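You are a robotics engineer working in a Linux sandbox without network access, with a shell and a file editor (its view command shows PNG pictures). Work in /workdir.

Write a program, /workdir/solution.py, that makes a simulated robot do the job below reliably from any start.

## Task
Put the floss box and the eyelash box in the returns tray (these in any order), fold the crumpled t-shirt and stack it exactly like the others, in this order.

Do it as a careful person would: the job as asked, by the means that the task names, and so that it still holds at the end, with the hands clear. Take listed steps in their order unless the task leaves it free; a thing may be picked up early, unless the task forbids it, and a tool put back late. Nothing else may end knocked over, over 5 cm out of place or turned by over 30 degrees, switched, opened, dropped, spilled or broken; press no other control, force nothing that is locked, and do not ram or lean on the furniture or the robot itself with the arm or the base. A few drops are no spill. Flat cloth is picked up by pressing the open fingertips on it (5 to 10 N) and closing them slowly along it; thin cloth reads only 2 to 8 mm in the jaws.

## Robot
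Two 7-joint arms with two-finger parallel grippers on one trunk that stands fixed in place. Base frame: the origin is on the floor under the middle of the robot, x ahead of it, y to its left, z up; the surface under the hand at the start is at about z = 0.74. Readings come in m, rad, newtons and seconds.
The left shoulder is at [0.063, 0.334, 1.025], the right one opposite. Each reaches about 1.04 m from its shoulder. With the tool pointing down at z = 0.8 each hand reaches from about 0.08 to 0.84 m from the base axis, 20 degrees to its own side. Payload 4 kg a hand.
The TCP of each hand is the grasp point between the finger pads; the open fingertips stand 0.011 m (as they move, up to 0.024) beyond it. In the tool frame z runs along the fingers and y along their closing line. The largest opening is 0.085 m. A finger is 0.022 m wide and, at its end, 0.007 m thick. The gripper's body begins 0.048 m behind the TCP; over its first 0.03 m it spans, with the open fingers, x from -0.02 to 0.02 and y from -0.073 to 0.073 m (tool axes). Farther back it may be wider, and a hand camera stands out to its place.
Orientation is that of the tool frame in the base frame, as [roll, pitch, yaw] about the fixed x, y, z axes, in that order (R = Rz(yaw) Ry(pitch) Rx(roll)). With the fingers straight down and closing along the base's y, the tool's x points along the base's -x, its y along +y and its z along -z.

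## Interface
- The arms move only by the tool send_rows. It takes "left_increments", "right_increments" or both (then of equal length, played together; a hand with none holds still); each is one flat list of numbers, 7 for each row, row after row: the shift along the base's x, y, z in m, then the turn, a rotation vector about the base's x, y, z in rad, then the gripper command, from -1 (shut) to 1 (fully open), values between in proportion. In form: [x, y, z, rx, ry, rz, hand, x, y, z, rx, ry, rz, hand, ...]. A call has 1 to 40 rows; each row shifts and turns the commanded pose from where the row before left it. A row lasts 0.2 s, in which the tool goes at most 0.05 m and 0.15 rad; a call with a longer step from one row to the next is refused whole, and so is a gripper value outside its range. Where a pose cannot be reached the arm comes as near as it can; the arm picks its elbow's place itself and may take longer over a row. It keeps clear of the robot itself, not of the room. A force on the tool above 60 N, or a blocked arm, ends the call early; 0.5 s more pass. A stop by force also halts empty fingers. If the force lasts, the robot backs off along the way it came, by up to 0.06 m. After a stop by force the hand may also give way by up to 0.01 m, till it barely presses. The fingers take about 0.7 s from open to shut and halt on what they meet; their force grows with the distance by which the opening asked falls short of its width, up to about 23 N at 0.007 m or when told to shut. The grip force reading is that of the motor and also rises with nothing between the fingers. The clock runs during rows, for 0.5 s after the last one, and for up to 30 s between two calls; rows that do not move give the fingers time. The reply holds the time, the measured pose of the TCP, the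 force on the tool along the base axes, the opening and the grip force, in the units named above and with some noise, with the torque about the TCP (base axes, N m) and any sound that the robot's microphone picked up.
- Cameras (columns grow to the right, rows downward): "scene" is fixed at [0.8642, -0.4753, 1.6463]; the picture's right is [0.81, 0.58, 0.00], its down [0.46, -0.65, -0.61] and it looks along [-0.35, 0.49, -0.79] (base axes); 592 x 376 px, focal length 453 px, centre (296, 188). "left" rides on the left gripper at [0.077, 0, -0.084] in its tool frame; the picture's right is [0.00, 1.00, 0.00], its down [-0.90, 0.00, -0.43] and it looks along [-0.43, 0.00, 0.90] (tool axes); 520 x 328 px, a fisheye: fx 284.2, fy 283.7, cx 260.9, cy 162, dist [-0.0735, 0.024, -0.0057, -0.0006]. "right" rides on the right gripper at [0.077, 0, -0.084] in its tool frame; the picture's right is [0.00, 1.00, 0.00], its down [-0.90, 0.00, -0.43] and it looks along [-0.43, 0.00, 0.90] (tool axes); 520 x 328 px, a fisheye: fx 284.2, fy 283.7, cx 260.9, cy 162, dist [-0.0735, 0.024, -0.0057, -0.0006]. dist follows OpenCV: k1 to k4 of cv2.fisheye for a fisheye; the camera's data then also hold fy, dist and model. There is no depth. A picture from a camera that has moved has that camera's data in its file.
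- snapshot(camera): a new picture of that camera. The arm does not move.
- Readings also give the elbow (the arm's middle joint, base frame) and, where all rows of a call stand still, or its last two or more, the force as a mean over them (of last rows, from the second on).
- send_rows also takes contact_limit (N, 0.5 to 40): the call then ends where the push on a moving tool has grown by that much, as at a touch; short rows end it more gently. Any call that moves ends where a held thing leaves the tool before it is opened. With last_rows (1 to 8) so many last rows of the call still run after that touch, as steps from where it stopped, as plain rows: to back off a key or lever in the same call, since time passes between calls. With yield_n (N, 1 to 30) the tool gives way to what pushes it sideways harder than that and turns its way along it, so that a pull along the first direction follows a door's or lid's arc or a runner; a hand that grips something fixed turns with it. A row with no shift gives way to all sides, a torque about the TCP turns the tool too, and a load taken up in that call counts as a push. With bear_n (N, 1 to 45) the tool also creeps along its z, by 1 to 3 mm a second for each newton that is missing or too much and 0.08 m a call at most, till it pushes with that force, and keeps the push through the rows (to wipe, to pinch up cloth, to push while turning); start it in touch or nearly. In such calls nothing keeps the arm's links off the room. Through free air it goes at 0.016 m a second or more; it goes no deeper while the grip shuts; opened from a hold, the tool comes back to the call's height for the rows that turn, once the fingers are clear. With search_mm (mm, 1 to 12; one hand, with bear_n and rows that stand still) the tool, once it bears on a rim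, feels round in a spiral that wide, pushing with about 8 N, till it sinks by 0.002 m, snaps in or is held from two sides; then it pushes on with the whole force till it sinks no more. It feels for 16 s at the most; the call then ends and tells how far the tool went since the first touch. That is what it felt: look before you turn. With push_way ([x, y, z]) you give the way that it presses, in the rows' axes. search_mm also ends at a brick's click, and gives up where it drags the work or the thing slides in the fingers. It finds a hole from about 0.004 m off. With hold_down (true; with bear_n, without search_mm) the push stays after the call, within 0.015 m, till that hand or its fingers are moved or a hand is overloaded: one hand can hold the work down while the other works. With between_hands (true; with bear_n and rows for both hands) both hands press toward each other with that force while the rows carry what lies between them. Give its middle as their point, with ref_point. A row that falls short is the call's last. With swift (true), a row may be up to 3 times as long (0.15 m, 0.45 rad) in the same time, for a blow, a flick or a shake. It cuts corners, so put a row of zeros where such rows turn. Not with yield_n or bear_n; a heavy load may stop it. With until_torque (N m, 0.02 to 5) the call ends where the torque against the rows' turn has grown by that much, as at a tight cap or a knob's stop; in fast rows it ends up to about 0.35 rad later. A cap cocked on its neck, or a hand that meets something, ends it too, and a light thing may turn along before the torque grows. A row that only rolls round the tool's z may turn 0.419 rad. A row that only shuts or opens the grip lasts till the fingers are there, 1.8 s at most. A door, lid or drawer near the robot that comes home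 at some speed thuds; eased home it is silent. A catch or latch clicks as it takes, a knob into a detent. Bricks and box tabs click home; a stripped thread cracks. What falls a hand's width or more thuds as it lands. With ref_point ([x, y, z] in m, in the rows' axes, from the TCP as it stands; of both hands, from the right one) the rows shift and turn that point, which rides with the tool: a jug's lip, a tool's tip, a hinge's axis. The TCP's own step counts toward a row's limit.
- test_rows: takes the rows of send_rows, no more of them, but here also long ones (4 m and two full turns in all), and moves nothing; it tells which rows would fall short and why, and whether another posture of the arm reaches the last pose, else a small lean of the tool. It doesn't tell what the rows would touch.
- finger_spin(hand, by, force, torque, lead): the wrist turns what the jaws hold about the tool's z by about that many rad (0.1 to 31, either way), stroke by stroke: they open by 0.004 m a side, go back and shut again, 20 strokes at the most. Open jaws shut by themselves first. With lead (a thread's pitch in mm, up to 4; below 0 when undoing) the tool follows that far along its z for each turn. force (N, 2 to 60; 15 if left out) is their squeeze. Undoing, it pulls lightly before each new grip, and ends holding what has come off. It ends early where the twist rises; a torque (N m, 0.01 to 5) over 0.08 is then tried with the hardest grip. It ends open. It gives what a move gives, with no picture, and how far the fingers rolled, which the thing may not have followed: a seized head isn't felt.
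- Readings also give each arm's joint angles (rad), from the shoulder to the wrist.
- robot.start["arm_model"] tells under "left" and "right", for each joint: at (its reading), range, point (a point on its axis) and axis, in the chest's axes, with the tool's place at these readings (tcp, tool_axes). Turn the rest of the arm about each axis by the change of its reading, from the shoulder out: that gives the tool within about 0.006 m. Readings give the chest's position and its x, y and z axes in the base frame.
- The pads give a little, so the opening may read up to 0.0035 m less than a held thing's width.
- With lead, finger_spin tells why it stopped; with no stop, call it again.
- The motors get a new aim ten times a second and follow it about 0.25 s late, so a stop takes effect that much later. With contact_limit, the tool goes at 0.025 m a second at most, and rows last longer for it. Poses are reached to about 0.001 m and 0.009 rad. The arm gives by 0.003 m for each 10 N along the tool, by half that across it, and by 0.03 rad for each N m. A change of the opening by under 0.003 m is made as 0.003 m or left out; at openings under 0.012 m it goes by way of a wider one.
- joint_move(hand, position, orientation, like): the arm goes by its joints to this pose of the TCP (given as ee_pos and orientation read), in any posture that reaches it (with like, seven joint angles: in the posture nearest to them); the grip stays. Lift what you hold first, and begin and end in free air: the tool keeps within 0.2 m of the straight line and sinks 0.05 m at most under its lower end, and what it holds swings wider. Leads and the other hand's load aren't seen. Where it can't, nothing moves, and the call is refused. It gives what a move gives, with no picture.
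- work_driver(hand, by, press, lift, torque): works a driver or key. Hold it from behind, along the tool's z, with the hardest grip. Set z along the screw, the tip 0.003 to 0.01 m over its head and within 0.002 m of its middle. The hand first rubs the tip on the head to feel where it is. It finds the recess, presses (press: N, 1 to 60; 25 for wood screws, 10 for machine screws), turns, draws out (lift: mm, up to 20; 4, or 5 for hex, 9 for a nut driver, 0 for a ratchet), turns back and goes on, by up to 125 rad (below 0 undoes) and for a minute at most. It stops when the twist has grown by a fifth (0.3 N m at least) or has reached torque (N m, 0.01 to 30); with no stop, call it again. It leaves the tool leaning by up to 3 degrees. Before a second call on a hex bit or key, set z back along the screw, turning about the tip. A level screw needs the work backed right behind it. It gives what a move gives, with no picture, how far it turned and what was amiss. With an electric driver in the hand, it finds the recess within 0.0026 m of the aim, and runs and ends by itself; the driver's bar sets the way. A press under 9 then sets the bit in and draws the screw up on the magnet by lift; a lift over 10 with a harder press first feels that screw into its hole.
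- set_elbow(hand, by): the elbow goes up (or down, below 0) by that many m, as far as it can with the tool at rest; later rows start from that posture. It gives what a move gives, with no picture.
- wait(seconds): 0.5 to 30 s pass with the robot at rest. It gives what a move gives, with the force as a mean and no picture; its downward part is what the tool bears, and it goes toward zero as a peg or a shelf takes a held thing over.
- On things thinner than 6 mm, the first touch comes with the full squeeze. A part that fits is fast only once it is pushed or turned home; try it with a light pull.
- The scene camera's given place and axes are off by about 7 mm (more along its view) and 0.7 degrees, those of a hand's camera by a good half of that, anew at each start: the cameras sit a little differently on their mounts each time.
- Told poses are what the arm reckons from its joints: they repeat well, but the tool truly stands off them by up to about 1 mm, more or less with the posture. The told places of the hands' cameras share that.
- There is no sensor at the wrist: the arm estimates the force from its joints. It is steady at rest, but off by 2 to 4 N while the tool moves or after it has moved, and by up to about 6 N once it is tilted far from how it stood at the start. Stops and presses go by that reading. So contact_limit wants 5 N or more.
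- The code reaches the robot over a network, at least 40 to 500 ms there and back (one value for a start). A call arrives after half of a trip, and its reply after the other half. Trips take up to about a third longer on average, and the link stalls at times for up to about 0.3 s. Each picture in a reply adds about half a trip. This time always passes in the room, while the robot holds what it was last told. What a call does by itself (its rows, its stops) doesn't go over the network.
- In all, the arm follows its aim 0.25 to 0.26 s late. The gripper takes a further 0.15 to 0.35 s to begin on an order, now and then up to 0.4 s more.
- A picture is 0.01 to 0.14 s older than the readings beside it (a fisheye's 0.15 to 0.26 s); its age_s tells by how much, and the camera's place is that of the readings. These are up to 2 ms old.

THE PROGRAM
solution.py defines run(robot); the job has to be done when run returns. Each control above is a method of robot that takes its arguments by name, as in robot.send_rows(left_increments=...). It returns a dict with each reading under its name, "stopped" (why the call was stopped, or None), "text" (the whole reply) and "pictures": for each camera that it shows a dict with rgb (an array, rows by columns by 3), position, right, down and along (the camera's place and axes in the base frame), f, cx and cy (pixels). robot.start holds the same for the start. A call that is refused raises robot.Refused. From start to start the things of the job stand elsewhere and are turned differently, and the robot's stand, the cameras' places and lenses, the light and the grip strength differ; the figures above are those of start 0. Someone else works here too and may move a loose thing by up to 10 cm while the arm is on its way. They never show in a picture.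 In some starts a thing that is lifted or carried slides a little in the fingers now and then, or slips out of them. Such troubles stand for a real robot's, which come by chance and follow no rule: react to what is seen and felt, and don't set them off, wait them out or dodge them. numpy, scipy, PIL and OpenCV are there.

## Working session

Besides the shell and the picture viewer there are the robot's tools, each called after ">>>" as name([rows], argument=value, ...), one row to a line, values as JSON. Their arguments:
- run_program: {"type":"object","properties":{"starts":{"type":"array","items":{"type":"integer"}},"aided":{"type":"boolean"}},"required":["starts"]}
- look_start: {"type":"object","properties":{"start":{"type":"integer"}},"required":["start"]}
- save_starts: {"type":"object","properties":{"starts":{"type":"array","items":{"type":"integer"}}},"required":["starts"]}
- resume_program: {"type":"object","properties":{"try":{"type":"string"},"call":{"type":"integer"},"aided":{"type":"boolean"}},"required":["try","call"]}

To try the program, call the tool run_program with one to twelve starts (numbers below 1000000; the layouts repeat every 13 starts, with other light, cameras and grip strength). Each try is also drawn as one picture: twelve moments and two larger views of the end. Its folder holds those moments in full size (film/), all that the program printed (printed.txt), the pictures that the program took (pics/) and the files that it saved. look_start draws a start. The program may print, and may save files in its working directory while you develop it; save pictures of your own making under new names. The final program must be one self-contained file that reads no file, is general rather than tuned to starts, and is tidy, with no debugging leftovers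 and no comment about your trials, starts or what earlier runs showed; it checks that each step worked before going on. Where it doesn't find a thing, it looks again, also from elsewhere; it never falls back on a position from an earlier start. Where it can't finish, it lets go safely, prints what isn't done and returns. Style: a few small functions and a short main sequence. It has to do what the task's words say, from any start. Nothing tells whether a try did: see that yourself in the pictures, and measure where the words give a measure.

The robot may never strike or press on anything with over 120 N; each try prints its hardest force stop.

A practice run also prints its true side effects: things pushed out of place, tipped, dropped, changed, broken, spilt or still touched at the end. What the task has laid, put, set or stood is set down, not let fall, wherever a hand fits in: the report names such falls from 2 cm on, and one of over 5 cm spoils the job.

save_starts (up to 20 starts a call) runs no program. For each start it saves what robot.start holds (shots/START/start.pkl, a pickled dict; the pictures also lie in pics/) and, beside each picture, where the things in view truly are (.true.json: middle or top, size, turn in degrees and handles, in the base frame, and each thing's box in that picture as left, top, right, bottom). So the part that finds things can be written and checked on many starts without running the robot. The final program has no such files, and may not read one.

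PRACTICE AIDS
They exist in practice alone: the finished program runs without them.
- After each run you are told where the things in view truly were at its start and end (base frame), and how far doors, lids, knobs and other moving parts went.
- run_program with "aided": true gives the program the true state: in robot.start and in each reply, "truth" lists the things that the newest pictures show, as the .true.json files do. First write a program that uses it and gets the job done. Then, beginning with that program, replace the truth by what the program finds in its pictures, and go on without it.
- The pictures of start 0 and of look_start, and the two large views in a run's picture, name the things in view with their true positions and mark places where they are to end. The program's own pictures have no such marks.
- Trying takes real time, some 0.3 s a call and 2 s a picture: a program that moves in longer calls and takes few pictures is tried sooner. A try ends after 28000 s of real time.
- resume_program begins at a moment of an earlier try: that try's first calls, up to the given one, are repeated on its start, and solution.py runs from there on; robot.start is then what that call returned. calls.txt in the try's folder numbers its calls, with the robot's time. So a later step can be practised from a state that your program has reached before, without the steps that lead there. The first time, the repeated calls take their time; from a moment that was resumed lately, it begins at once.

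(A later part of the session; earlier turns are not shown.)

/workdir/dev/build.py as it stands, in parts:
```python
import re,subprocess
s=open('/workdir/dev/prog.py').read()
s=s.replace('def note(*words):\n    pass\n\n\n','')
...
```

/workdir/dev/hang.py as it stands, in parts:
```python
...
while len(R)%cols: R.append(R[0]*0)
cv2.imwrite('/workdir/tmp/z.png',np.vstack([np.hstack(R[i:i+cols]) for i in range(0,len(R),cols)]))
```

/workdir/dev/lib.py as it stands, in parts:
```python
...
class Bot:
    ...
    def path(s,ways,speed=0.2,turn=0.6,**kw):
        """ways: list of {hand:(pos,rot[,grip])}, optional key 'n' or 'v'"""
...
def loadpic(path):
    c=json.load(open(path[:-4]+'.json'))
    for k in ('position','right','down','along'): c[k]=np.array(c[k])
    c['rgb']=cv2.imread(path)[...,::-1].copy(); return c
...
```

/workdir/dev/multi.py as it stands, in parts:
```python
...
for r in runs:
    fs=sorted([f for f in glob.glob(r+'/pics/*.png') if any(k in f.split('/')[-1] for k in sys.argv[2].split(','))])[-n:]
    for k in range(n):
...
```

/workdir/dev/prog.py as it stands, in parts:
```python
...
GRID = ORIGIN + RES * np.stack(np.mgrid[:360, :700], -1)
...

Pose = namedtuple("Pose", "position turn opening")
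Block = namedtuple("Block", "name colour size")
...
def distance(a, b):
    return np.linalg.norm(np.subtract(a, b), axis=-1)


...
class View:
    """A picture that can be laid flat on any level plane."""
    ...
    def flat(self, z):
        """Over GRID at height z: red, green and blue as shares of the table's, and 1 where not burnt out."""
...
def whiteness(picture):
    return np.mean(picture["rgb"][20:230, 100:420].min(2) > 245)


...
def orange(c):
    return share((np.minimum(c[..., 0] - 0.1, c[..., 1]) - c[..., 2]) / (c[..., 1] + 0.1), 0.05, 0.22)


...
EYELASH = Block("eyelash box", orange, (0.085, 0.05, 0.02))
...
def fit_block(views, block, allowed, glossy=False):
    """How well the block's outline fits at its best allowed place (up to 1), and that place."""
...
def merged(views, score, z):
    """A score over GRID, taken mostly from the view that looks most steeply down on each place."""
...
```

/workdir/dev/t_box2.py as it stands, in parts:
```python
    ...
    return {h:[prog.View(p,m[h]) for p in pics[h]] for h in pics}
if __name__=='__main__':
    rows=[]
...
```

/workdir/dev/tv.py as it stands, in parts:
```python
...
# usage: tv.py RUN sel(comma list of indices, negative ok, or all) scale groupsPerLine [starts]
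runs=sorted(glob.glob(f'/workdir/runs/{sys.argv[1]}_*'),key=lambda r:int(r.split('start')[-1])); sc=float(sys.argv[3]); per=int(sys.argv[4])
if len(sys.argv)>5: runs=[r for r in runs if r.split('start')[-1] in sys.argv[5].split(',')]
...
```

>>> run_program(starts=[401,402,403,404,405,406,407,408,409,410,411,412])

```text
start 401: the program ran to its end; ended at 283 s after 144 calls; force stops 0; side effects: none; picture: runs/037_start401/film.png
truly, at the start (base frame, m): floss box middle [0.565, 0.236, 0.752], turned 15.0 degrees; returns top [0.745, 0.4, 0.744], turned -109.0 degrees; eyelash box middle [0.614, -0.287, 0.75], turned -179.0 degrees; pink t-shirt middle [0.701, 0.024, 0.752], its own corners (two of the hem, then the upper outer ends) [[0.836, 0.109, 0.762], [0.648, 0.019, 0.771], [0.68, -0.219, 0.741], [0.568, 0.092, 0.753]], the middle of its top edge [0.757, 0.022, 0.742], 42% lying open; returns tray middle [0.745, 0.4, 0.76], turned -109.0 degrees
truly, at the end (base frame, m): floss box middle [0.783, 0.388, 0.756], turned 71.0 degrees; returns top [0.745, 0.4, 0.744], turned -109.0 degrees; eyelash box middle [0.708, 0.413, 0.754], turned -19.0 degrees; pink t-shirt middle [0.786, -0.363, 0.816], its own corners (two of the hem, then the upper outer ends) [[0.864, -0.344, 0.81], [0.849, -0.375, 0.812], [0.854, -0.342, 0.815], [0.838, -0.407, 0.821]], the middle of its top edge [0.904, -0.36, 0.804], 28% lying open; folded pink t-shirt middle [0.807, -0.368, 0.792], turned -95.0 degrees; folded pink t-shirt middle [0.806, -0.371, 0.771], turned -93.0 degrees; folded pink t-shirt middle [0.811, -0.379, 0.75], turned -96.0 degrees; returns tray middle [0.745, 0.4, 0.76], turned -109.0 degrees

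start 402: the program ran to its end; ended at 308 s after 144 calls; force stops 0; side effects: none; picture: runs/037_start402/film.png
truly, at the start (base frame, m): floss box middle [0.604, 0.231, 0.752], turned -15.0 degrees; returns top [0.728, 0.4, 0.744], turned -92.0 degrees; eyelash box middle [0.571, -0.399, 0.75], turned 153.0 degrees; pink t-shirt middle [0.658, 0.046, 0.752], its own corners (two of the hem, then the upper outer ends) [[0.799, 0.119, 0.763], [0.604, 0.045, 0.771], [0.617, -0.196, 0.741], [0.532, 0.124, 0.753]], the middle of its top edge [0.713, 0.039, 0.742], 42% lying open; returns tray middle [0.728, 0.4, 0.76], turned -92.0 degrees; folded pink t-shirt middle [0.829, -0.346, 0.792], turned -122.0 degrees; folded pink t-shirt middle [0.826, -0.341, 0.771], turned -121.0 degrees; folded pink t-shirt middle [0.828, -0.349, 0.75], turned -123.0 degrees
truly, at the end (base frame, m): floss box middle [0.768, 0.4, 0.756], turned 88.0 degrees; returns top [0.728, 0.4, 0.744], turned -92.0 degrees; eyelash box middle [0.687, 0.402, 0.754], turned 178.0 degrees; pink t-shirt middle [0.814, -0.332, 0.817], its own corners (two of the hem, then the upper outer ends) [[0.877, -0.341, 0.823], [0.885, -0.384, 0.806], [0.879, -0.349, 0.82], [0.828, -0.395, 0.824]], the middle of its top edge [0.912, -0.382, 0.804], 27% lying open; folded pink t-shirt middle [0.829, -0.346, 0.792], turned -122.0 degrees; folded pink t-shirt middle [0.826, -0.341, 0.771], turned -121.0 degrees; folded pink t-shirt middle [0.828, -0.349, 0.75], turned -123.0 degrees; returns tray middle [0.728, 0.4, 0.76], turned -92.0 degrees

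start 403: the program ran to its end; ended at 315 s after 148 calls; force stops 0; side effects: none; picture: runs/037_start403/film.png
truly, at the start (base frame, m): floss box middle [0.592, 0.32, 0.752], turned 15.0 degrees; returns top [0.767, 0.358, 0.744], turned -89.0 degrees; eyelash box middle [0.583, -0.277, 0.75], turned -165.0 degrees; pink t-shirt middle [0.746, 0.118, 0.752], its own corners (two of the hem, then the upper outer ends) [[0.893, 0.18, 0.762], [0.693, 0.121, 0.771], [0.688, -0.119, 0.741], [0.626, 0.206, 0.753]], the middle of its top edge [0.801, 0.107, 0.742], 42% lying open; returns tray middle [0.767, 0.358, 0.76], turned -89.0 degrees
truly, at the end (base frame, m): floss box middle [0.806, 0.359, 0.756], turned 91.0 degrees; returns top [0.767, 0.358, 0.744], turned -89.0 degrees; eyelash box middle [0.728, 0.358, 0.754], turned -179.0 degrees; pink t-shirt middle [0.818, -0.273, 0.818], its own corners (two of the hem, then the upper outer ends) [[0.905, -0.276, 0.808], [0.874, -0.327, 0.81], [0.882, -0.294, 0.814], [0.871, -0.305, 0.826]], the middle of its top edge [0.911, -0.323, 0.812], 26% lying open; folded pink t-shirt middle [0.824, -0.273, 0.792], turned -111.0 degrees; folded pink t-shirt middle [0.821, -0.273, 0.771], turned -110.0 degrees; folded pink t-shirt middle [0.825, -0.278, 0.75], turned -112.0 degrees; returns tray middle [0.767, 0.358, 0.76], turned -89.0 degrees
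Not done: t-shirt folded and stacked (the shirt does not lie square on the pile)

start 404: the program ran to its end; ended at 284 s after 151 calls; force stops 0; side effects: none; picture: runs/037_start404/film.png
truly, at the start (base frame, m): floss box middle [0.56, 0.291, 0.752], turned -7.0 degrees; returns top [0.754, 0.329, 0.744], turned -75.0 degrees; eyelash box middle [0.607, -0.238, 0.75], turned 172.0 degrees; pink t-shirt middle [0.715, 0.03, 0.752], its own corners (two of the hem, then the upper outer ends) [[0.812, 0.156, 0.763], [0.667, 0.007, 0.771], [0.78, -0.206, 0.741], [0.568, 0.048, 0.753]], the middle of its top edge [0.769, 0.047, 0.742], 42% lying open; returns tray middle [0.754, 0.329, 0.76], turned -75.0 degrees
truly, at the end (base frame, m): floss box middle [0.791, 0.34, 0.756], turned 106.0 degrees; returns top [0.754, 0.329, 0.744], turned -75.0 degrees; eyelash box middle [0.715, 0.316, 0.754], turned -164.0 degrees; pink t-shirt middle [0.828, -0.351, 0.817], its own corners (two of the hem, then the upper outer ends) [[0.908, -0.347, 0.824], [0.941, -0.368, 0.803], [0.902, -0.46, 0.787], [0.856, -0.391, 0.814]], the middle of its top edge [0.915, -0.377, 0.825], 25% lying open; folded pink t-shirt middle [0.821, -0.352, 0.792], turned -107.0 degrees; folded pink t-shirt middle [0.819, -0.355, 0.771], turned -106.0 degrees; folded pink t-shirt middle [0.823, -0.36, 0.75], turned -108.0 degrees; returns tray middle [0.754, 0.329, 0.76], turned -75.0 degrees

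start 405: the program ran to its end; ended at 320 s after 148 calls; force stops 0; side effects: none; picture: runs/037_start405/film.png
truly, at the start (base frame, m): floss box middle [0.573, 0.348, 0.752], turned 25.0 degrees; returns top [0.758, 0.358, 0.744], turned -56.0 degrees; eyelash box middle [0.572, -0.317, 0.75], turned -167.0 degrees; pink t-shirt middle [0.672, 0.094, 0.752], its own corners (two of the hem, then the upper outer ends) [[0.812, 0.171, 0.763], [0.619, 0.092, 0.771], [0.637, -0.148, 0.741], [0.544, 0.169, 0.753]], the middle of its top edge [0.728, 0.088, 0.742], 42% lying open; folded pink t-shirt middle [0.849, -0.242, 0.792], turned -80.0 degrees; folded pink t-shirt middle [0.849, -0.237, 0.771], turned -79.0 degrees; folded pink t-shirt middle [0.857, -0.242, 0.75], turned -81.0 degrees; returns tray middle [0.758, 0.358, 0.76], turned -56.0 degrees
truly, at the end (base frame, m): floss box middle [0.793, 0.381, 0.756], turned 124.0 degrees; returns top [0.758, 0.358, 0.744], turned -56.0 degrees; eyelash box middle [0.728, 0.335, 0.754], turned -146.0 degrees; pink t-shirt middle [0.85, -0.253, 0.817], its own corners (two of the hem, then the upper outer ends) [[0.942, -0.186, 0.807], [0.938, -0.269, 0.808], [0.94, -0.254, 0.809], [0.899, -0.268, 0.828]], the middle of its top edge [0.948, -0.244, 0.804], 26% lying open; folded pink t-shirt middle [0.849, -0.242, 0.792], turned -80.0 degrees; folded pink t-shirt middle [0.849, -0.237, 0.771], turned -79.0 degrees; folded pink t-shirt middle [0.857, -0.242, 0.75], turned -81.0 degrees; returns tray middle [0.758, 0.358, 0.76], turned -56.0 degrees
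Not done: t-shirt folded and stacked (the shirt does not lie square on the pile)

start 406: the program ran to its end; ended at 277 s after 144 calls; force stops 0; side effects: none; picture: runs/037_start406/film.png
truly, at the start (base frame, m): floss box middle [0.562, 0.297, 0.752], turned -5.0 degrees; returns top [0.746, 0.31, 0.744], turned -76.0 degrees; eyelash box middle [0.604, -0.387, 0.75], turned -173.0 degrees; pink t-shirt middle [0.701, 0.046, 0.752], its own corners (two of the hem, then the upper outer ends) [[0.856, 0.083, 0.762], [0.649, 0.058, 0.771], [0.603, -0.178, 0.741], [0.597, 0.153, 0.753]], the middle of its top edge [0.753, 0.026, 0.742], 42% lying open; returns tray middle [0.746, 0.31, 0.76], turned -76.0 degrees
truly, at the end (base frame, m): floss box middle [0.785, 0.323, 0.756], turned 104.0 degrees; returns top [0.746, 0.31, 0.744], turned -76.0 degrees; eyelash box middle [0.706, 0.298, 0.754], turned -166.0 degrees; pink t-shirt middle [0.86, -0.253, 0.816], its own corners (two of the hem, then the upper outer ends) [[0.94, -0.274, 0.809], [0.919, -0.287, 0.819], [0.869, -0.313, 0.826], [0.882, -0.296, 0.825]], the middle of its top edge [0.972, -0.283, 0.812], 27% lying open; folded pink t-shirt middle [0.872, -0.253, 0.792], turned -107.0 degrees; folded pink t-shirt middle [0.869, -0.257, 0.771], turned -106.0 degrees; folded pink t-shirt middle [0.873, -0.262, 0.75], turned -108.0 degrees; returns tray middle [0.746, 0.31, 0.76], turned -76.0 degrees

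start 407: the program ran to its end; ended at 313 s after 150 calls; force stops 0; side effects: none; picture: runs/037_start407/film.png
truly, at the start (base frame, m): floss box middle [0.588, 0.247, 0.752], turned -18.0 degrees; returns top [0.753, 0.304, 0.744], turned -64.0 degrees; eyelash box middle [0.616, -0.31, 0.75], turned 159.0 degrees; pink t-shirt middle [0.743, 0.032, 0.752], its own corners (two of the hem, then the upper outer ends) [[0.894, 0.083, 0.762], [0.69, 0.04, 0.771], [0.666, -0.2, 0.741], [0.63, 0.129, 0.753]], the middle of its top edge [0.797, 0.017, 0.742], 42% lying open; returns tray middle [0.753, 0.304, 0.76], turned -64.0 degrees
truly, at the end (base frame, m): floss box middle [0.788, 0.324, 0.756], turned 116.0 degrees; returns top [0.753, 0.304, 0.744], turned -64.0 degrees; eyelash box middle [0.718, 0.288, 0.754], turned -153.0 degrees; pink t-shirt middle [0.834, -0.405, 0.818], its own corners (two of the hem, then the upper outer ends) [[0.896, -0.378, 0.818], [0.903, -0.409, 0.806], [0.876, -0.45, 0.833], [0.876, -0.419, 0.824]], the middle of its top edge [0.945, -0.386, 0.804], 25% lying open; folded pink t-shirt middle [0.856, -0.404, 0.792], turned -79.0 degrees; folded pink t-shirt middle [0.856, -0.399, 0.771], turned -78.0 degrees; folded pink t-shirt middle [0.864, -0.403, 0.75], turned -81.0 degrees; returns tray middle [0.753, 0.304, 0.76], turned -64.0 degrees

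start 408: the program ran to its end; ended at 294 s after 153 calls; force stops 0; side effects: none; picture: runs/037_start408/film.png
truly, at the start (base frame, m): floss box middle [0.583, 0.322, 0.752], turned -11.0 degrees; returns top [0.747, 0.352, 0.744], turned -57.0 degrees; eyelash box middle [0.573, -0.231, 0.75], turned -143.0 degrees; pink t-shirt middle [0.677, 0.02, 0.752], its own corners (two of the hem, then the upper outer ends) [[0.791, 0.131, 0.763], [0.626, 0.004, 0.771], [0.708, -0.222, 0.741], [0.533, 0.058, 0.753]], the middle of its top edge [0.732, 0.03, 0.742], 42% lying open; returns tray middle [0.747, 0.352, 0.76], turned -57.0 degrees; folded pink t-shirt middle [0.808, -0.348, 0.792], turned -87.0 degrees; folded pink t-shirt middle [0.809, -0.345, 0.771], turned -86.0 degrees
truly, at the end (base frame, m): floss box middle [0.78, 0.372, 0.756], turned 123.0 degrees; returns top [0.747, 0.352, 0.744], turned -57.0 degrees; eyelash box middle [0.715, 0.332, 0.754], turned -147.0 degrees; pink t-shirt middle [0.788, -0.345, 0.815], its own corners (two of the hem, then the upper outer ends) [[0.879, -0.334, 0.805], [0.863, -0.359, 0.812], [0.833, -0.343, 0.815], [0.835, -0.397, 0.817]], the middle of its top edge [0.901, -0.339, 0.804], 27% lying open; folded pink t-shirt middle [0.808, -0.348, 0.792], turned -87.0 degrees; folded pink t-shirt middle [0.809, -0.345, 0.771], turned -86.0 degrees; folded pink t-shirt middle [0.816, -0.352, 0.75], turned -89.0 degrees; returns tray middle [0.747, 0.352, 0.76], turned -57.0 degrees

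start 409: the program ran to its end; ended at 290 s after 144 calls; force stops 0; side effects: none; picture: runs/037_start409/film.png
truly, at the start (base frame, m): floss box middle [0.574, 0.383, 0.752], turned -17.0 degrees; returns top [0.742, 0.448, 0.744], turned -115.0 degrees; eyelash box middle [0.598, -0.225, 0.75], turned 175.0 degrees; pink t-shirt middle [0.707, 0.141, 0.752], its own corners (two of the hem, then the upper outer ends) [[0.858, 0.189, 0.762], [0.654, 0.148, 0.771], [0.628, -0.091, 0.741], [0.595, 0.238, 0.753]], the middle of its top edge [0.761, 0.125, 0.742], 42% lying open; returns tray middle [0.742, 0.448, 0.76], turned -115.0 degrees; folded pink t-shirt middle [0.801, -0.289, 0.792], turned -98.0 degrees; folded pink t-shirt middle [0.8, -0.294, 0.771], turned -97.0 degrees; folded pink t-shirt middle [0.805, -0.303, 0.75], turned -99.0 degrees
truly, at the end (base frame, m): floss box middle [0.781, 0.433, 0.756], turned 65.0 degrees; returns top [0.742, 0.448, 0.744], turned -115.0 degrees; eyelash box middle [0.706, 0.467, 0.754], turned -25.0 degrees; pink t-shirt middle [0.81, -0.293, 0.82], its own corners (two of the hem, then the upper outer ends) [[0.914, -0.285, 0.807], [0.843, -0.304, 0.814], [0.894, -0.286, 0.807], [0.894, -0.317, 0.818]], the middle of its top edge [0.904, -0.286, 0.822], 24% lying open; folded pink t-shirt middle [0.801, -0.289, 0.792], turned -98.0 degrees; folded pink t-shirt middle [0.8, -0.294, 0.771], turned -97.0 degrees; folded pink t-shirt middle [0.805, -0.303, 0.75], turned -99.0 degrees; returns tray middle [0.742, 0.448, 0.76], turned -115.0 degrees

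start 410: the program ran to its end; ended at 261 s after 144 calls; force stops 0; side effects: none; picture: runs/037_start410/film.png
truly, at the start (base frame, m): floss box middle [0.569, 0.292, 0.752], turned -9.0 degrees; returns top [0.726, 0.322, 0.744], turned -91.0 degrees; eyelash box middle [0.625, -0.354, 0.75], turned -159.0 degrees; pink t-shirt middle [0.698, 0.085, 0.752], its own corners (two of the hem, then the upper outer ends) [[0.841, 0.155, 0.763], [0.645, 0.086, 0.771], [0.652, -0.155, 0.741], [0.574, 0.167, 0.753]], the middle of its top edge [0.754, 0.077, 0.742], 42% lying open; returns tray middle [0.726, 0.322, 0.76], turned -91.0 degrees; folded pink t-shirt middle [0.821, -0.31, 0.792], turned -88.0 degrees; folded pink t-shirt middle [0.822, -0.308, 0.771], turned -87.0 degrees; folded pink t-shirt middle [0.827, -0.315, 0.75], turned -90.0 degrees
truly, at the end (base frame, m): floss box middle [0.766, 0.327, 0.756], turned 90.0 degrees; returns top [0.726, 0.322, 0.744], turned -91.0 degrees; eyelash box middle [0.688, 0.328, 0.754], turned -180.0 degrees; pink t-shirt middle [0.811, -0.311, 0.816], its own corners (two of the hem, then the upper outer ends) [[0.893, -0.291, 0.808], [0.895, -0.308, 0.823], [0.861, -0.264, 0.817], [0.876, -0.336, 0.825]], the middle of its top edge [0.924, -0.308, 0.814], 27% lying open; folded pink t-shirt middle [0.821, -0.31, 0.792], turned -88.0 degrees; folded pink t-shirt middle [0.822, -0.308, 0.771], turned -87.0 degrees; folded pink t-shirt middle [0.827, -0.315, 0.75], turned -90.0 degrees; returns tray middle [0.726, 0.322, 0.76], turned -91.0 degrees

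start 411: the program ran to its end; ended at 67 s after 47 calls; force stops 0; side effects: none; picture: runs/037_start411/film.png
truly, at the start (base frame, m): floss box middle [0.552, 0.221, 0.752], turned -20.0 degrees; returns top [0.719, 0.387, 0.744], turned -89.0 degrees; eyelash box middle [0.6, -0.345, 0.75], turned -172.0 degrees; pink t-shirt middle [0.77, 0.035, 0.752], its own corners (two of the hem, then the upper outer ends) [[0.924, 0.075, 0.763], [0.717, 0.046, 0.771], [0.677, -0.191, 0.741], [0.664, 0.14, 0.753]], the middle of its top edge [0.822, 0.016, 0.742], 42% lying open; returns tray middle [0.719, 0.387, 0.76], turned -89.0 degrees; folded pink t-shirt middle [0.865, -0.284, 0.792], turned -112.0 degrees; folded pink t-shirt middle [0.862, -0.283, 0.771], turned -111.0 degrees
truly, at the end (base frame, m): floss box middle [0.552, 0.221, 0.752], turned -20.0 degrees; returns top [0.719, 0.387, 0.744], turned -89.0 degrees; eyelash box middle [0.6, -0.345, 0.75], turned -172.0 degrees; pink t-shirt middle [0.77, 0.035, 0.752], its own corners (two of the hem, then the upper outer ends) [[0.924, 0.075, 0.763], [0.717, 0.046, 0.771], [0.677, -0.191, 0.741], [0.664, 0.14, 0.753]], the middle of its top edge [0.822, 0.016, 0.742], 42% lying open; folded pink t-shirt middle [0.865, -0.284, 0.792], turned -112.0 degrees; folded pink t-shirt middle [0.862, -0.283, 0.771], turned -111.0 degrees; returns tray middle [0.719, 0.387, 0.76], turned -89.0 degrees; folded pink t-shirt middle [0.866, -0.289, 0.75], turned -113.0 degrees
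Not done: eyelash box into the tray, floss box into the tray, t-shirt folded and stacked (the eyelash box is not to be seen)

start 412: the program ran to its end; ended at 319 s after 149 calls; force stops 0; side effects: none; picture: runs/037_start412/film.png
truly, at the start (base frame, m): floss box middle [0.563, 0.392, 0.752], turned 8.0 degrees; returns top [0.753, 0.48, 0.744], turned -81.0 degrees; eyelash box middle [0.567, -0.233, 0.75], turned 164.0 degrees; pink t-shirt middle [0.652, 0.161, 0.752], its own corners (two of the hem, then the upper outer ends) [[0.773, 0.264, 0.763], [0.6, 0.148, 0.771], [0.666, -0.083, 0.741], [0.511, 0.209, 0.753]], the middle of its top edge [0.708, 0.166, 0.742], 41% lying open; returns tray middle [0.753, 0.48, 0.76], turned -81.0 degrees
truly, at the end (base frame, m): floss box middle [0.796, 0.489, 0.756], turned 99.0 degrees; returns top [0.753, 0.48, 0.744], turned -81.0 degrees; eyelash box middle [0.717, 0.477, 0.754], turned -171.0 degrees; pink t-shirt middle [0.85, -0.27, 0.813], its own corners (two of the hem, then the upper outer ends) [[0.934, -0.192, 0.808], [0.887, -0.243, 0.815], [0.874, -0.234, 0.821], [0.887, -0.133, 0.774]], the middle of its top edge [0.958, -0.248, 0.812], 31% lying open; folded pink t-shirt middle [0.846, -0.267, 0.792], turned -56.0 degrees; folded pink t-shirt middle [0.843, -0.272, 0.771], turned -55.0 degrees; folded pink t-shirt middle [0.852, -0.274, 0.75], turned -57.0 degrees; returns tray middle [0.753, 0.48, 0.76], turned -81.0 degrees
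Not done: t-shirt folded and stacked (the shirt does not lie square on the pile)
```

```bash
cd /workdir; head -30 runs/037_start411/calls.txt | cut -c1-200; ls runs/037_start411 runs/037_start411/film; cat > dev/sheet.py <<'E'
"""sheet.py RUN [starts]: top views from the saved pictures of an unaided run"""
import sys,glob,re,numpy as np,cv2
sys.path.insert(0,'/workdir/dev'); import prog
from prog import *
from lib import loadpic
def groups(d):
    fs=sorted(f for f in glob.glob(d+'/pics/*.png') if 'scene' not in f); P=[loadpic(f) for f in fs]; G=[]
    for f,p in zip(fs,P):
        p['f_']=f
        if G and f[-8]==G[-1]['f_'][-8] and distance(p['position'],G[-1]['position'])<.002 and int(f.split('/')[-1][:3])==int(G[-1]['n'])+1:
            n=int(f.split('/')[-1][:3])
            if whiteness(p)<whiteness(G[-1]): G[-1]=p
            G[-1]['n']=n
        else: p['n']=int(f.split('/')[-1][:3]); G.append(p)
    return G
def pairs(G):
    out=[]
    for a,b in zip(G,G[1:]):
        if abs(a['position'][0]-.69)<.005 and abs(b['position'][0]-.69)<.005 and min(abs(a['position'][1]-b['position'][1]-x) for x in(.28,.2))<.01 and a['n']>20: out.append((a,b))
    return out
def top(pp,z,c,half=150,size=165,x=(40,340)):
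    vs=[View(p) for p in pp]; im=np.clip(np.dstack([merged(vs,lambda c:c[...,k],z) for k in (2,1,0)])*160,0,255).astype(np.uint8)[::-1,::-1]
    r=int(359-(c[0]-.4)/.002); q=int(699-(c[1]+.7)/.002); im=np.pad(im,((200,200),(200,200),(0,0)))
    return cv2.resize(im[200+r-half:200+r+half,200+q-half:200+q+half],(size,size),interpolation=cv2.INTER_AREA if size<2*half else cv2.INTER_CUBIC)
if __name__=='__main__':
    D=sorted(glob.glob(f'/workdir/runs/{sys.argv[1]}_*'))
    if len(sys.argv)>2 and sys.argv[2]!='all': D=[d for d in D if d.split('start')[-1] in sys.argv[2].split(',')]
    S=int(sys.argv[3]) if len(sys.argv)>3 else 165; R=[]
    for d in D:
        G=groups(d); pr=pairs(G)
        if not pr: continue
        row=[top(pp,.748,(.73,(pp[0]['position'][1]+pp[1]['position'][1])/2),140,S) for pp in pr[-5:]]
        while len(row)<5: row.append(row[0]*0)
        l=G[-1]; row.append(top([l],.822,l['position'][:2]+.4*l['along'][:2]/-l['along'][2]+[.03,0],85,S))
        cv2.putText(row[0],d.split('start')[-1]+f' n{len(pr)}',(2,12),0,.45,(255,0,0),1); R.append(np.hstack(row))
    if len(R)>6 and S<170:
        if len(R)%2: R.append(R[0]*0)
        R=[np.hstack([R[i],R[i+len(R)//2]]) for i in range(len(R)//2)]
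    cv2.imwrite('/workdir/tmp/z.png',np.vstack(R))
E
python3 dev/sheet.py 037
```

```text
1 9.0 s joint_move
2 17.5 s joint_move
3 18.7 s send_rows
4 19.1 s snapshot
5 19.7 s snapshot
6 20.2 s snapshot
7 20.7 s snapshot
8 21.2 s snapshot
9 21.8 s snapshot
10 22.4 s snapshot
11 24.3 s send_rows
12 24.6 s snapshot
13 25.1 s snapshot
14 25.7 s snapshot
15 26.2 s snapshot
16 26.9 s snapshot
17 27.4 s snapshot
18 27.9 s snapshot
19 28.4 s snapshot
20 30.7 s send_rows
21 31.1 s snapshot
22 31.6 s snapshot
23 36.7 s send_rows
24 37.0 s snapshot
25 39.9 s send_rows
26 40.2 s snapshot
27 43.3 s send_rows
28 43.7 s snapshot
29 44.1 s snapshot
30 47.0 s send_rows
runs/037_start411:
calls.txt
film
film.png
pics
printed.txt
solution.py

runs/037_start411/film:
00_0s.png
01_9s.png
02_17s.png
03_24s.png
04_31s.png
05_37s.png
06_37s.png
07_43s.png
08_50s.png
09_57s.png
10_62s.png
11_67s.png
```

View /workdir/tmp/z.png

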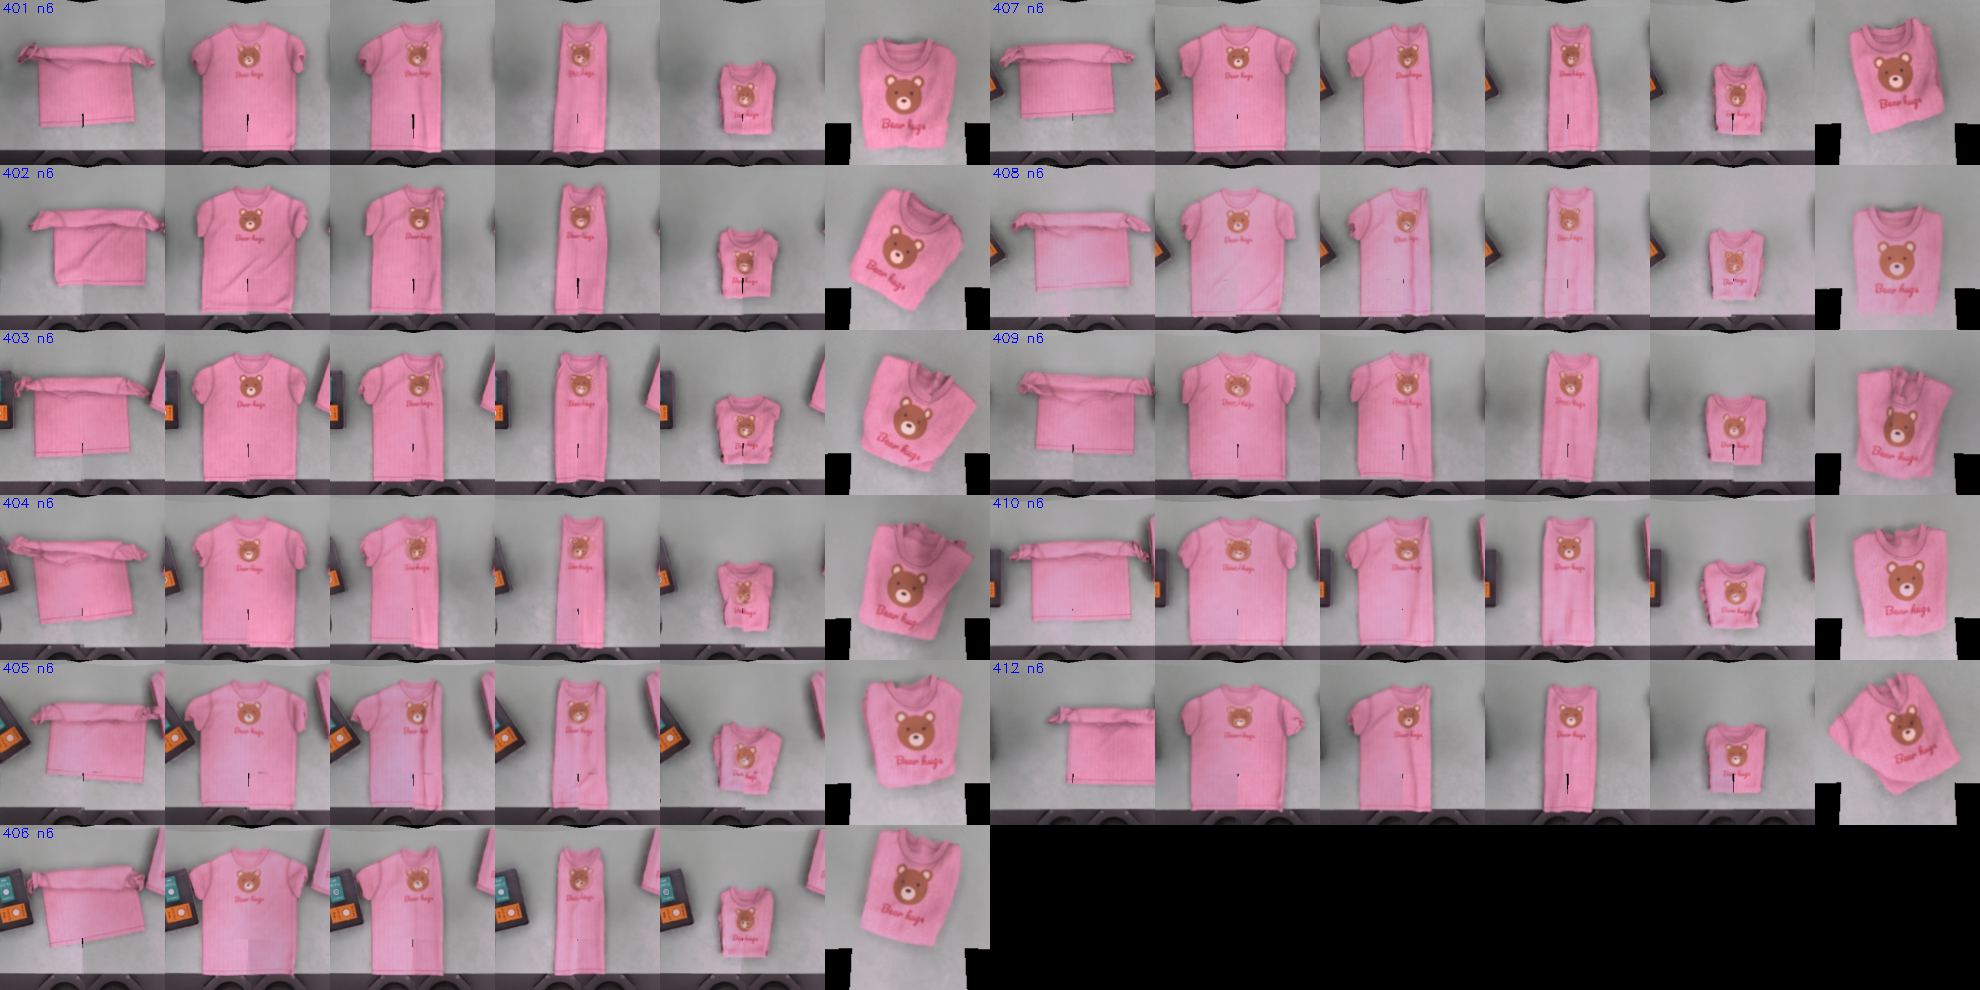

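```bash
cd /workdir; python3 - <<'E'
import sys; sys.path.insert(0,'dev')
from sheet import *
R=[]
for d in sorted(glob.glob('runs/037_*')):
    G=groups(d); pr=pairs(G)
    if not pr: continue
    pp=pr[-1]; l=G[-1]
    a=top(pp[:1],.76,(.69,(pp[0]['position'][1]+pp[1]['position'][1])/2+.01),85,240); b=top([l],.822,l['position'][:2]+.4*l['along'][:2]/-l['along'][2]+[.03,0],85,240)
    cv2.putText(a,d[-3:],(2,12),0,.45,(255,0,0),1); R.append(np.hstack([a,b]))
R.append(R[0]*0)
cv2.imwrite('tmp/z.png',np.vstack([np.hstack(R[i:i+3]) for i in range(0,12,3)]))
fs=sorted(glob.glob('runs/037_start411/pics/*_[lr]*.png'))
print([(f.split('/')[-1][:5],round(whiteness(loadpic(f)),2)) for f in fs])
cv2.imwrite('tmp/y.png',np.vstack([np.hstack([cv2.imread(f) for f in fs[i:i+3]]) for i in (0,9,18)]))
E
```

```text
[('000_l', np.float64(0.0)), ('000_r', np.float64(0.19)), ('006_l', np.float64(0.0)), ('007_r', np.float64(0.16)), ('008_r', np.float64(0.02)), ('009_r', np.float64(0.11)), ('010_r', np.float64(0.22)), ('011_r', np.float64(0.31)), ('012_r', np.float64(0.04)), ('015_l', np.float64(0.08)), ('016_l', np.float64(0.0)), ('017_r', np.float64(0.13)), ('018_r', np.float64(0.08)), ('019_r', np.float64(0.02)), ('020_r', np.float64(0.02)), ('021_r', np.float64(0.12)), ('022_r', np.float64(0.07)), ('025_l', np.float64(0.0)), ('026_r', np.float64(0.0)), ('029_l', np.float64(0.0)), ('031_l', np.float64(0.0)), ('034_r', np.float64(0.07)), ('035_r', np.float64(0.0)), ('037_r', np.float64(0.0)), ('040_l', np.float64(0.04)), ('041_l', np.float64(0.0)), ('043_l', np.float64(0.0)), ('046_r', np.float64(0.04)), ('047_r', np.float64(0.02)), ('048_r', np.float64(0.0)), ('050_r', np.float64(0.05)), ('051_r', np.float64(0.0))]
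```

View /workdir/tmp/z.png

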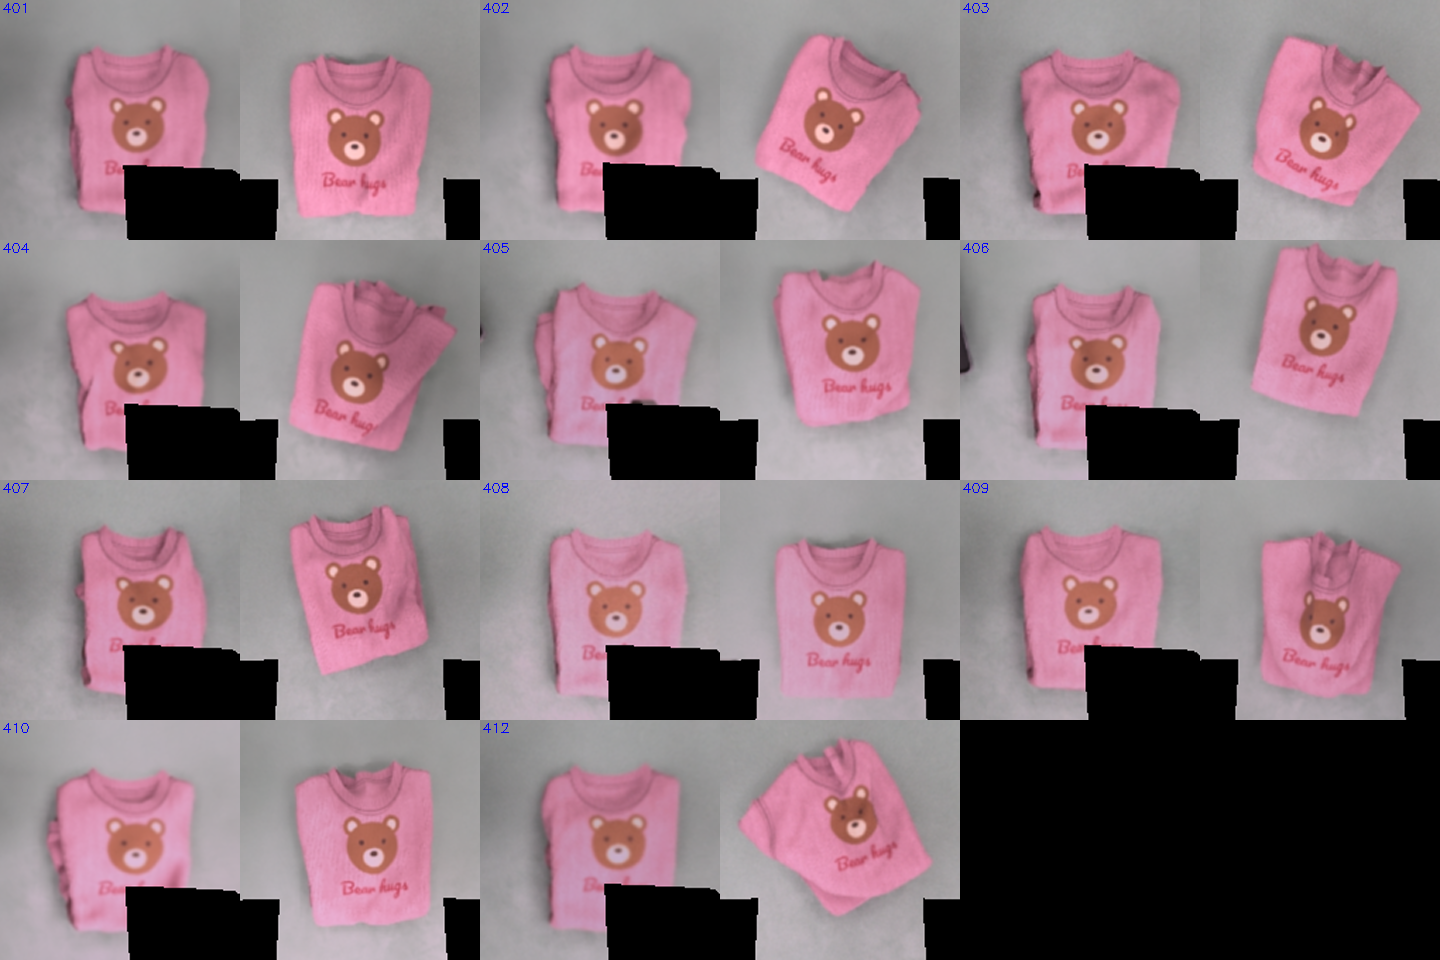

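View /workdir/tmp/y.png

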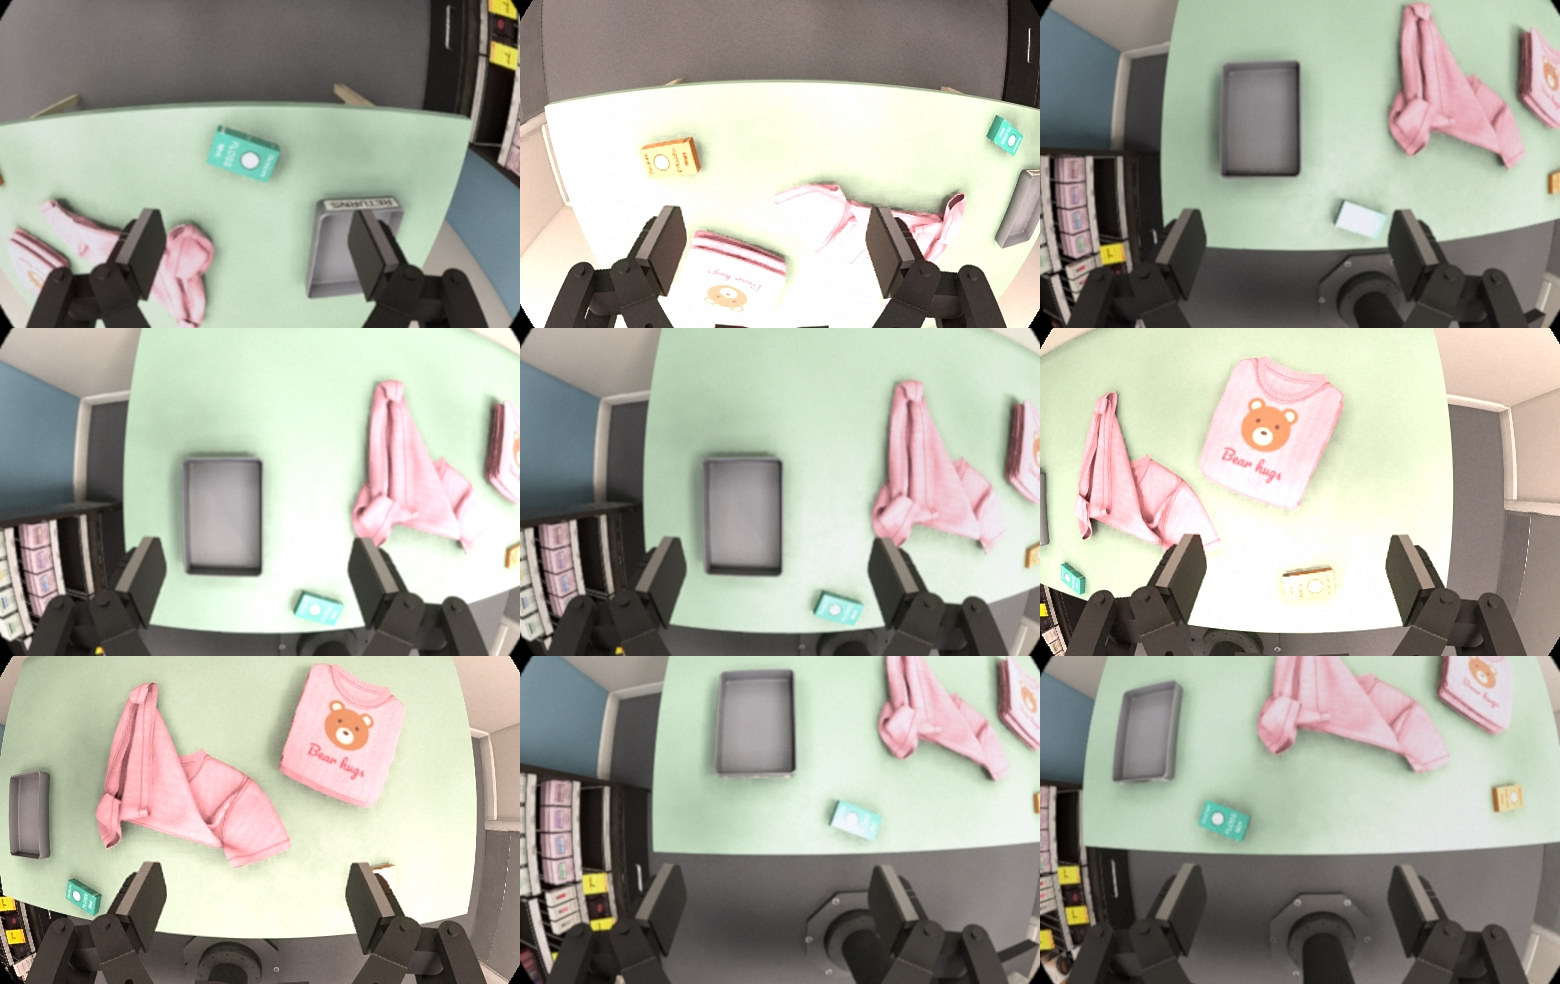

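```bash
cd /workdir; cat > dev/t_411.py <<'E'
import sys; sys.path.insert(0,'dev')
from sheet import *
prog.note=lambda *a:print('   ',*a)
G=groups('runs/037_start411'); R=[];R2=[]
allowed=(GRID[...,0]>.496)&(abs(GRID[...,1])<.56)
for p in G:
    v=View(p); print(p['f_'][-13:],np.round(p['position'],2),round(whiteness(p),2)); fit_block([v],EYELASH,allowed)
    c=v.flat(.76); i,j=100,177
    R.append(cv2.resize(np.clip(np.nan_to_num(c[i-40:i+40,j-40:j+40,2::-1])*180,0,255).astype(np.uint8)[::-1,::-1],(120,120)))
    R2.append(cv2.resize(np.repeat(np.clip(np.nan_to_num(orange(c)[i-40:i+40,j-40:j+40,None],nan=.5)*255,0,255).astype(np.uint8),3,2)[::-1,::-1],(120,120)))
cv2.imwrite('tmp/z.png',np.vstack([np.hstack(R),np.hstack(R2)]))
first=[View(p) for p in G[:8]]; print('first'); fit_block(first,EYELASH,allowed)
E
python3 dev/t_411.py; cat dev/t_box2.py
```

```text
/000_left.png [0.41 0.24 1.07] 0.0
    fit eyelash box 0.25 [0.638 0.086] -87.0
000_right.png [ 0.43 -0.18  1.1 ] 0.19
    fit eyelash box 0.25 [ 0.684 -0.018] 89.0
/006_left.png [0.65 0.33 1.21] 0.0
    fit eyelash box 0.32 [ 0.602 -0.326] -81.0
008_right.png [ 0.65 -0.33  1.21] 0.02
    fit eyelash box 0.25 [ 0.566 -0.508] -90.0
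/016_left.png [0.77 0.33 1.21] 0.0
    fit eyelash box 0.25 [0.68  0.154] -90.0
019_right.png [ 0.77 -0.33  1.21] 0.02
    fit eyelash box 0.25 [ 0.68  -0.152] -90.0
/025_left.png [0.72 0.14 1.21] 0.0
    fit eyelash box 0.25 [0.628 0.32 ] -90.0
026_right.png [ 0.72 -0.14  1.21] 0.0
    fit eyelash box 0.26 [0.498 0.538] 62.0
/029_left.png [0.56 0.35 1.21] 0.0
    fit eyelash box 0.17 [ 0.578 -0.31 ] 7.0
/031_left.png [0.56 0.1  1.21] 0.0
    fit eyelash box 0.24 [ 0.6  -0.33] -83.0
035_right.png [ 0.56 -0.1   1.21] 0.0
    fit eyelash box 0.35 [ 0.602 -0.34 ] -82.0
037_right.png [ 0.56 -0.35  1.21] 0.0
    fit eyelash box 0.53 [ 0.602 -0.344] -82.0
/041_left.png [0.78 0.35 1.21] 0.0
    fit eyelash box 0.25 [0.69 0.53] -90.0
/043_left.png [0.78 0.1  1.21] 0.0
    fit eyelash box 0.25 [0.69  0.278] -90.0
048_right.png [ 0.78 -0.1   1.21] 0.0
    fit eyelash box 0.25 [0.688 0.078] -90.0
051_right.png [ 0.78 -0.35  1.21] 0.0
    fit eyelash box 0.25 [ 0.69  -0.172] -90.0
first
    fit eyelash box 0.35 [ 0.604 -0.324] -81.0
import sys,glob,json,pickle,os; sys.path.insert(0,'/workdir/dev')
from lib import loadpic
import numpy as np,cv2,prog
TR={}
for k in list(range(20))+list(range(300,320)):
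    for f in glob.glob(f'/workdir/shots/{k}/pics/*.true.json'):
        d=json.load(open(f))
        for t in (d if isinstance(d,list) else d.get('things',d)): TR.setdefault(k%13,{})[t['name']]=t
def first(r):
    pics={h:[loadpic(f) for f in sorted(glob.glob(f'{r}/pics/*_{h}.png'))[:4]] for h in prog.SIDE}
    m={h:prog.mount_error(pics[h]) for h in pics}
    return {h:[prog.View(p,m[h]) for p in pics[h]] for h in pics}
if __name__=='__main__':
    rows=[]
    for r in sorted(glob.glob('runs/03[34]_*')):
        T=TR[int(r.split('start')[-1])%13]; V=first(r); row=[]
        for h,n in (('left','floss box'),('right','eyelash box')):
            for v in V[h]:
                a=v.flat(0.762); i,j=((np.array(T[n]['centre'][:2])-prog.ORIGIN)/prog.RES).round().astype(int)
                row.append(cv2.resize(np.nan_to_num(np.clip(a[i-32:i+32,j-32:j+32,:3]*150,0,255)).astype(np.uint8)[::-1,::-1,::-1],None,fx=1.5,fy=1.5,interpolation=cv2.INTER_CUBIC))
        row=np.hstack(row); cv2.putText(row,r[5:].replace('start',''),(0,10),0,0.4,(0,0,255),1); rows.append(row)
    cv2.imwrite('tmp/z.png',np.hstack([np.vstack(rows[:12]),np.vstack(rows[12:])]))
```

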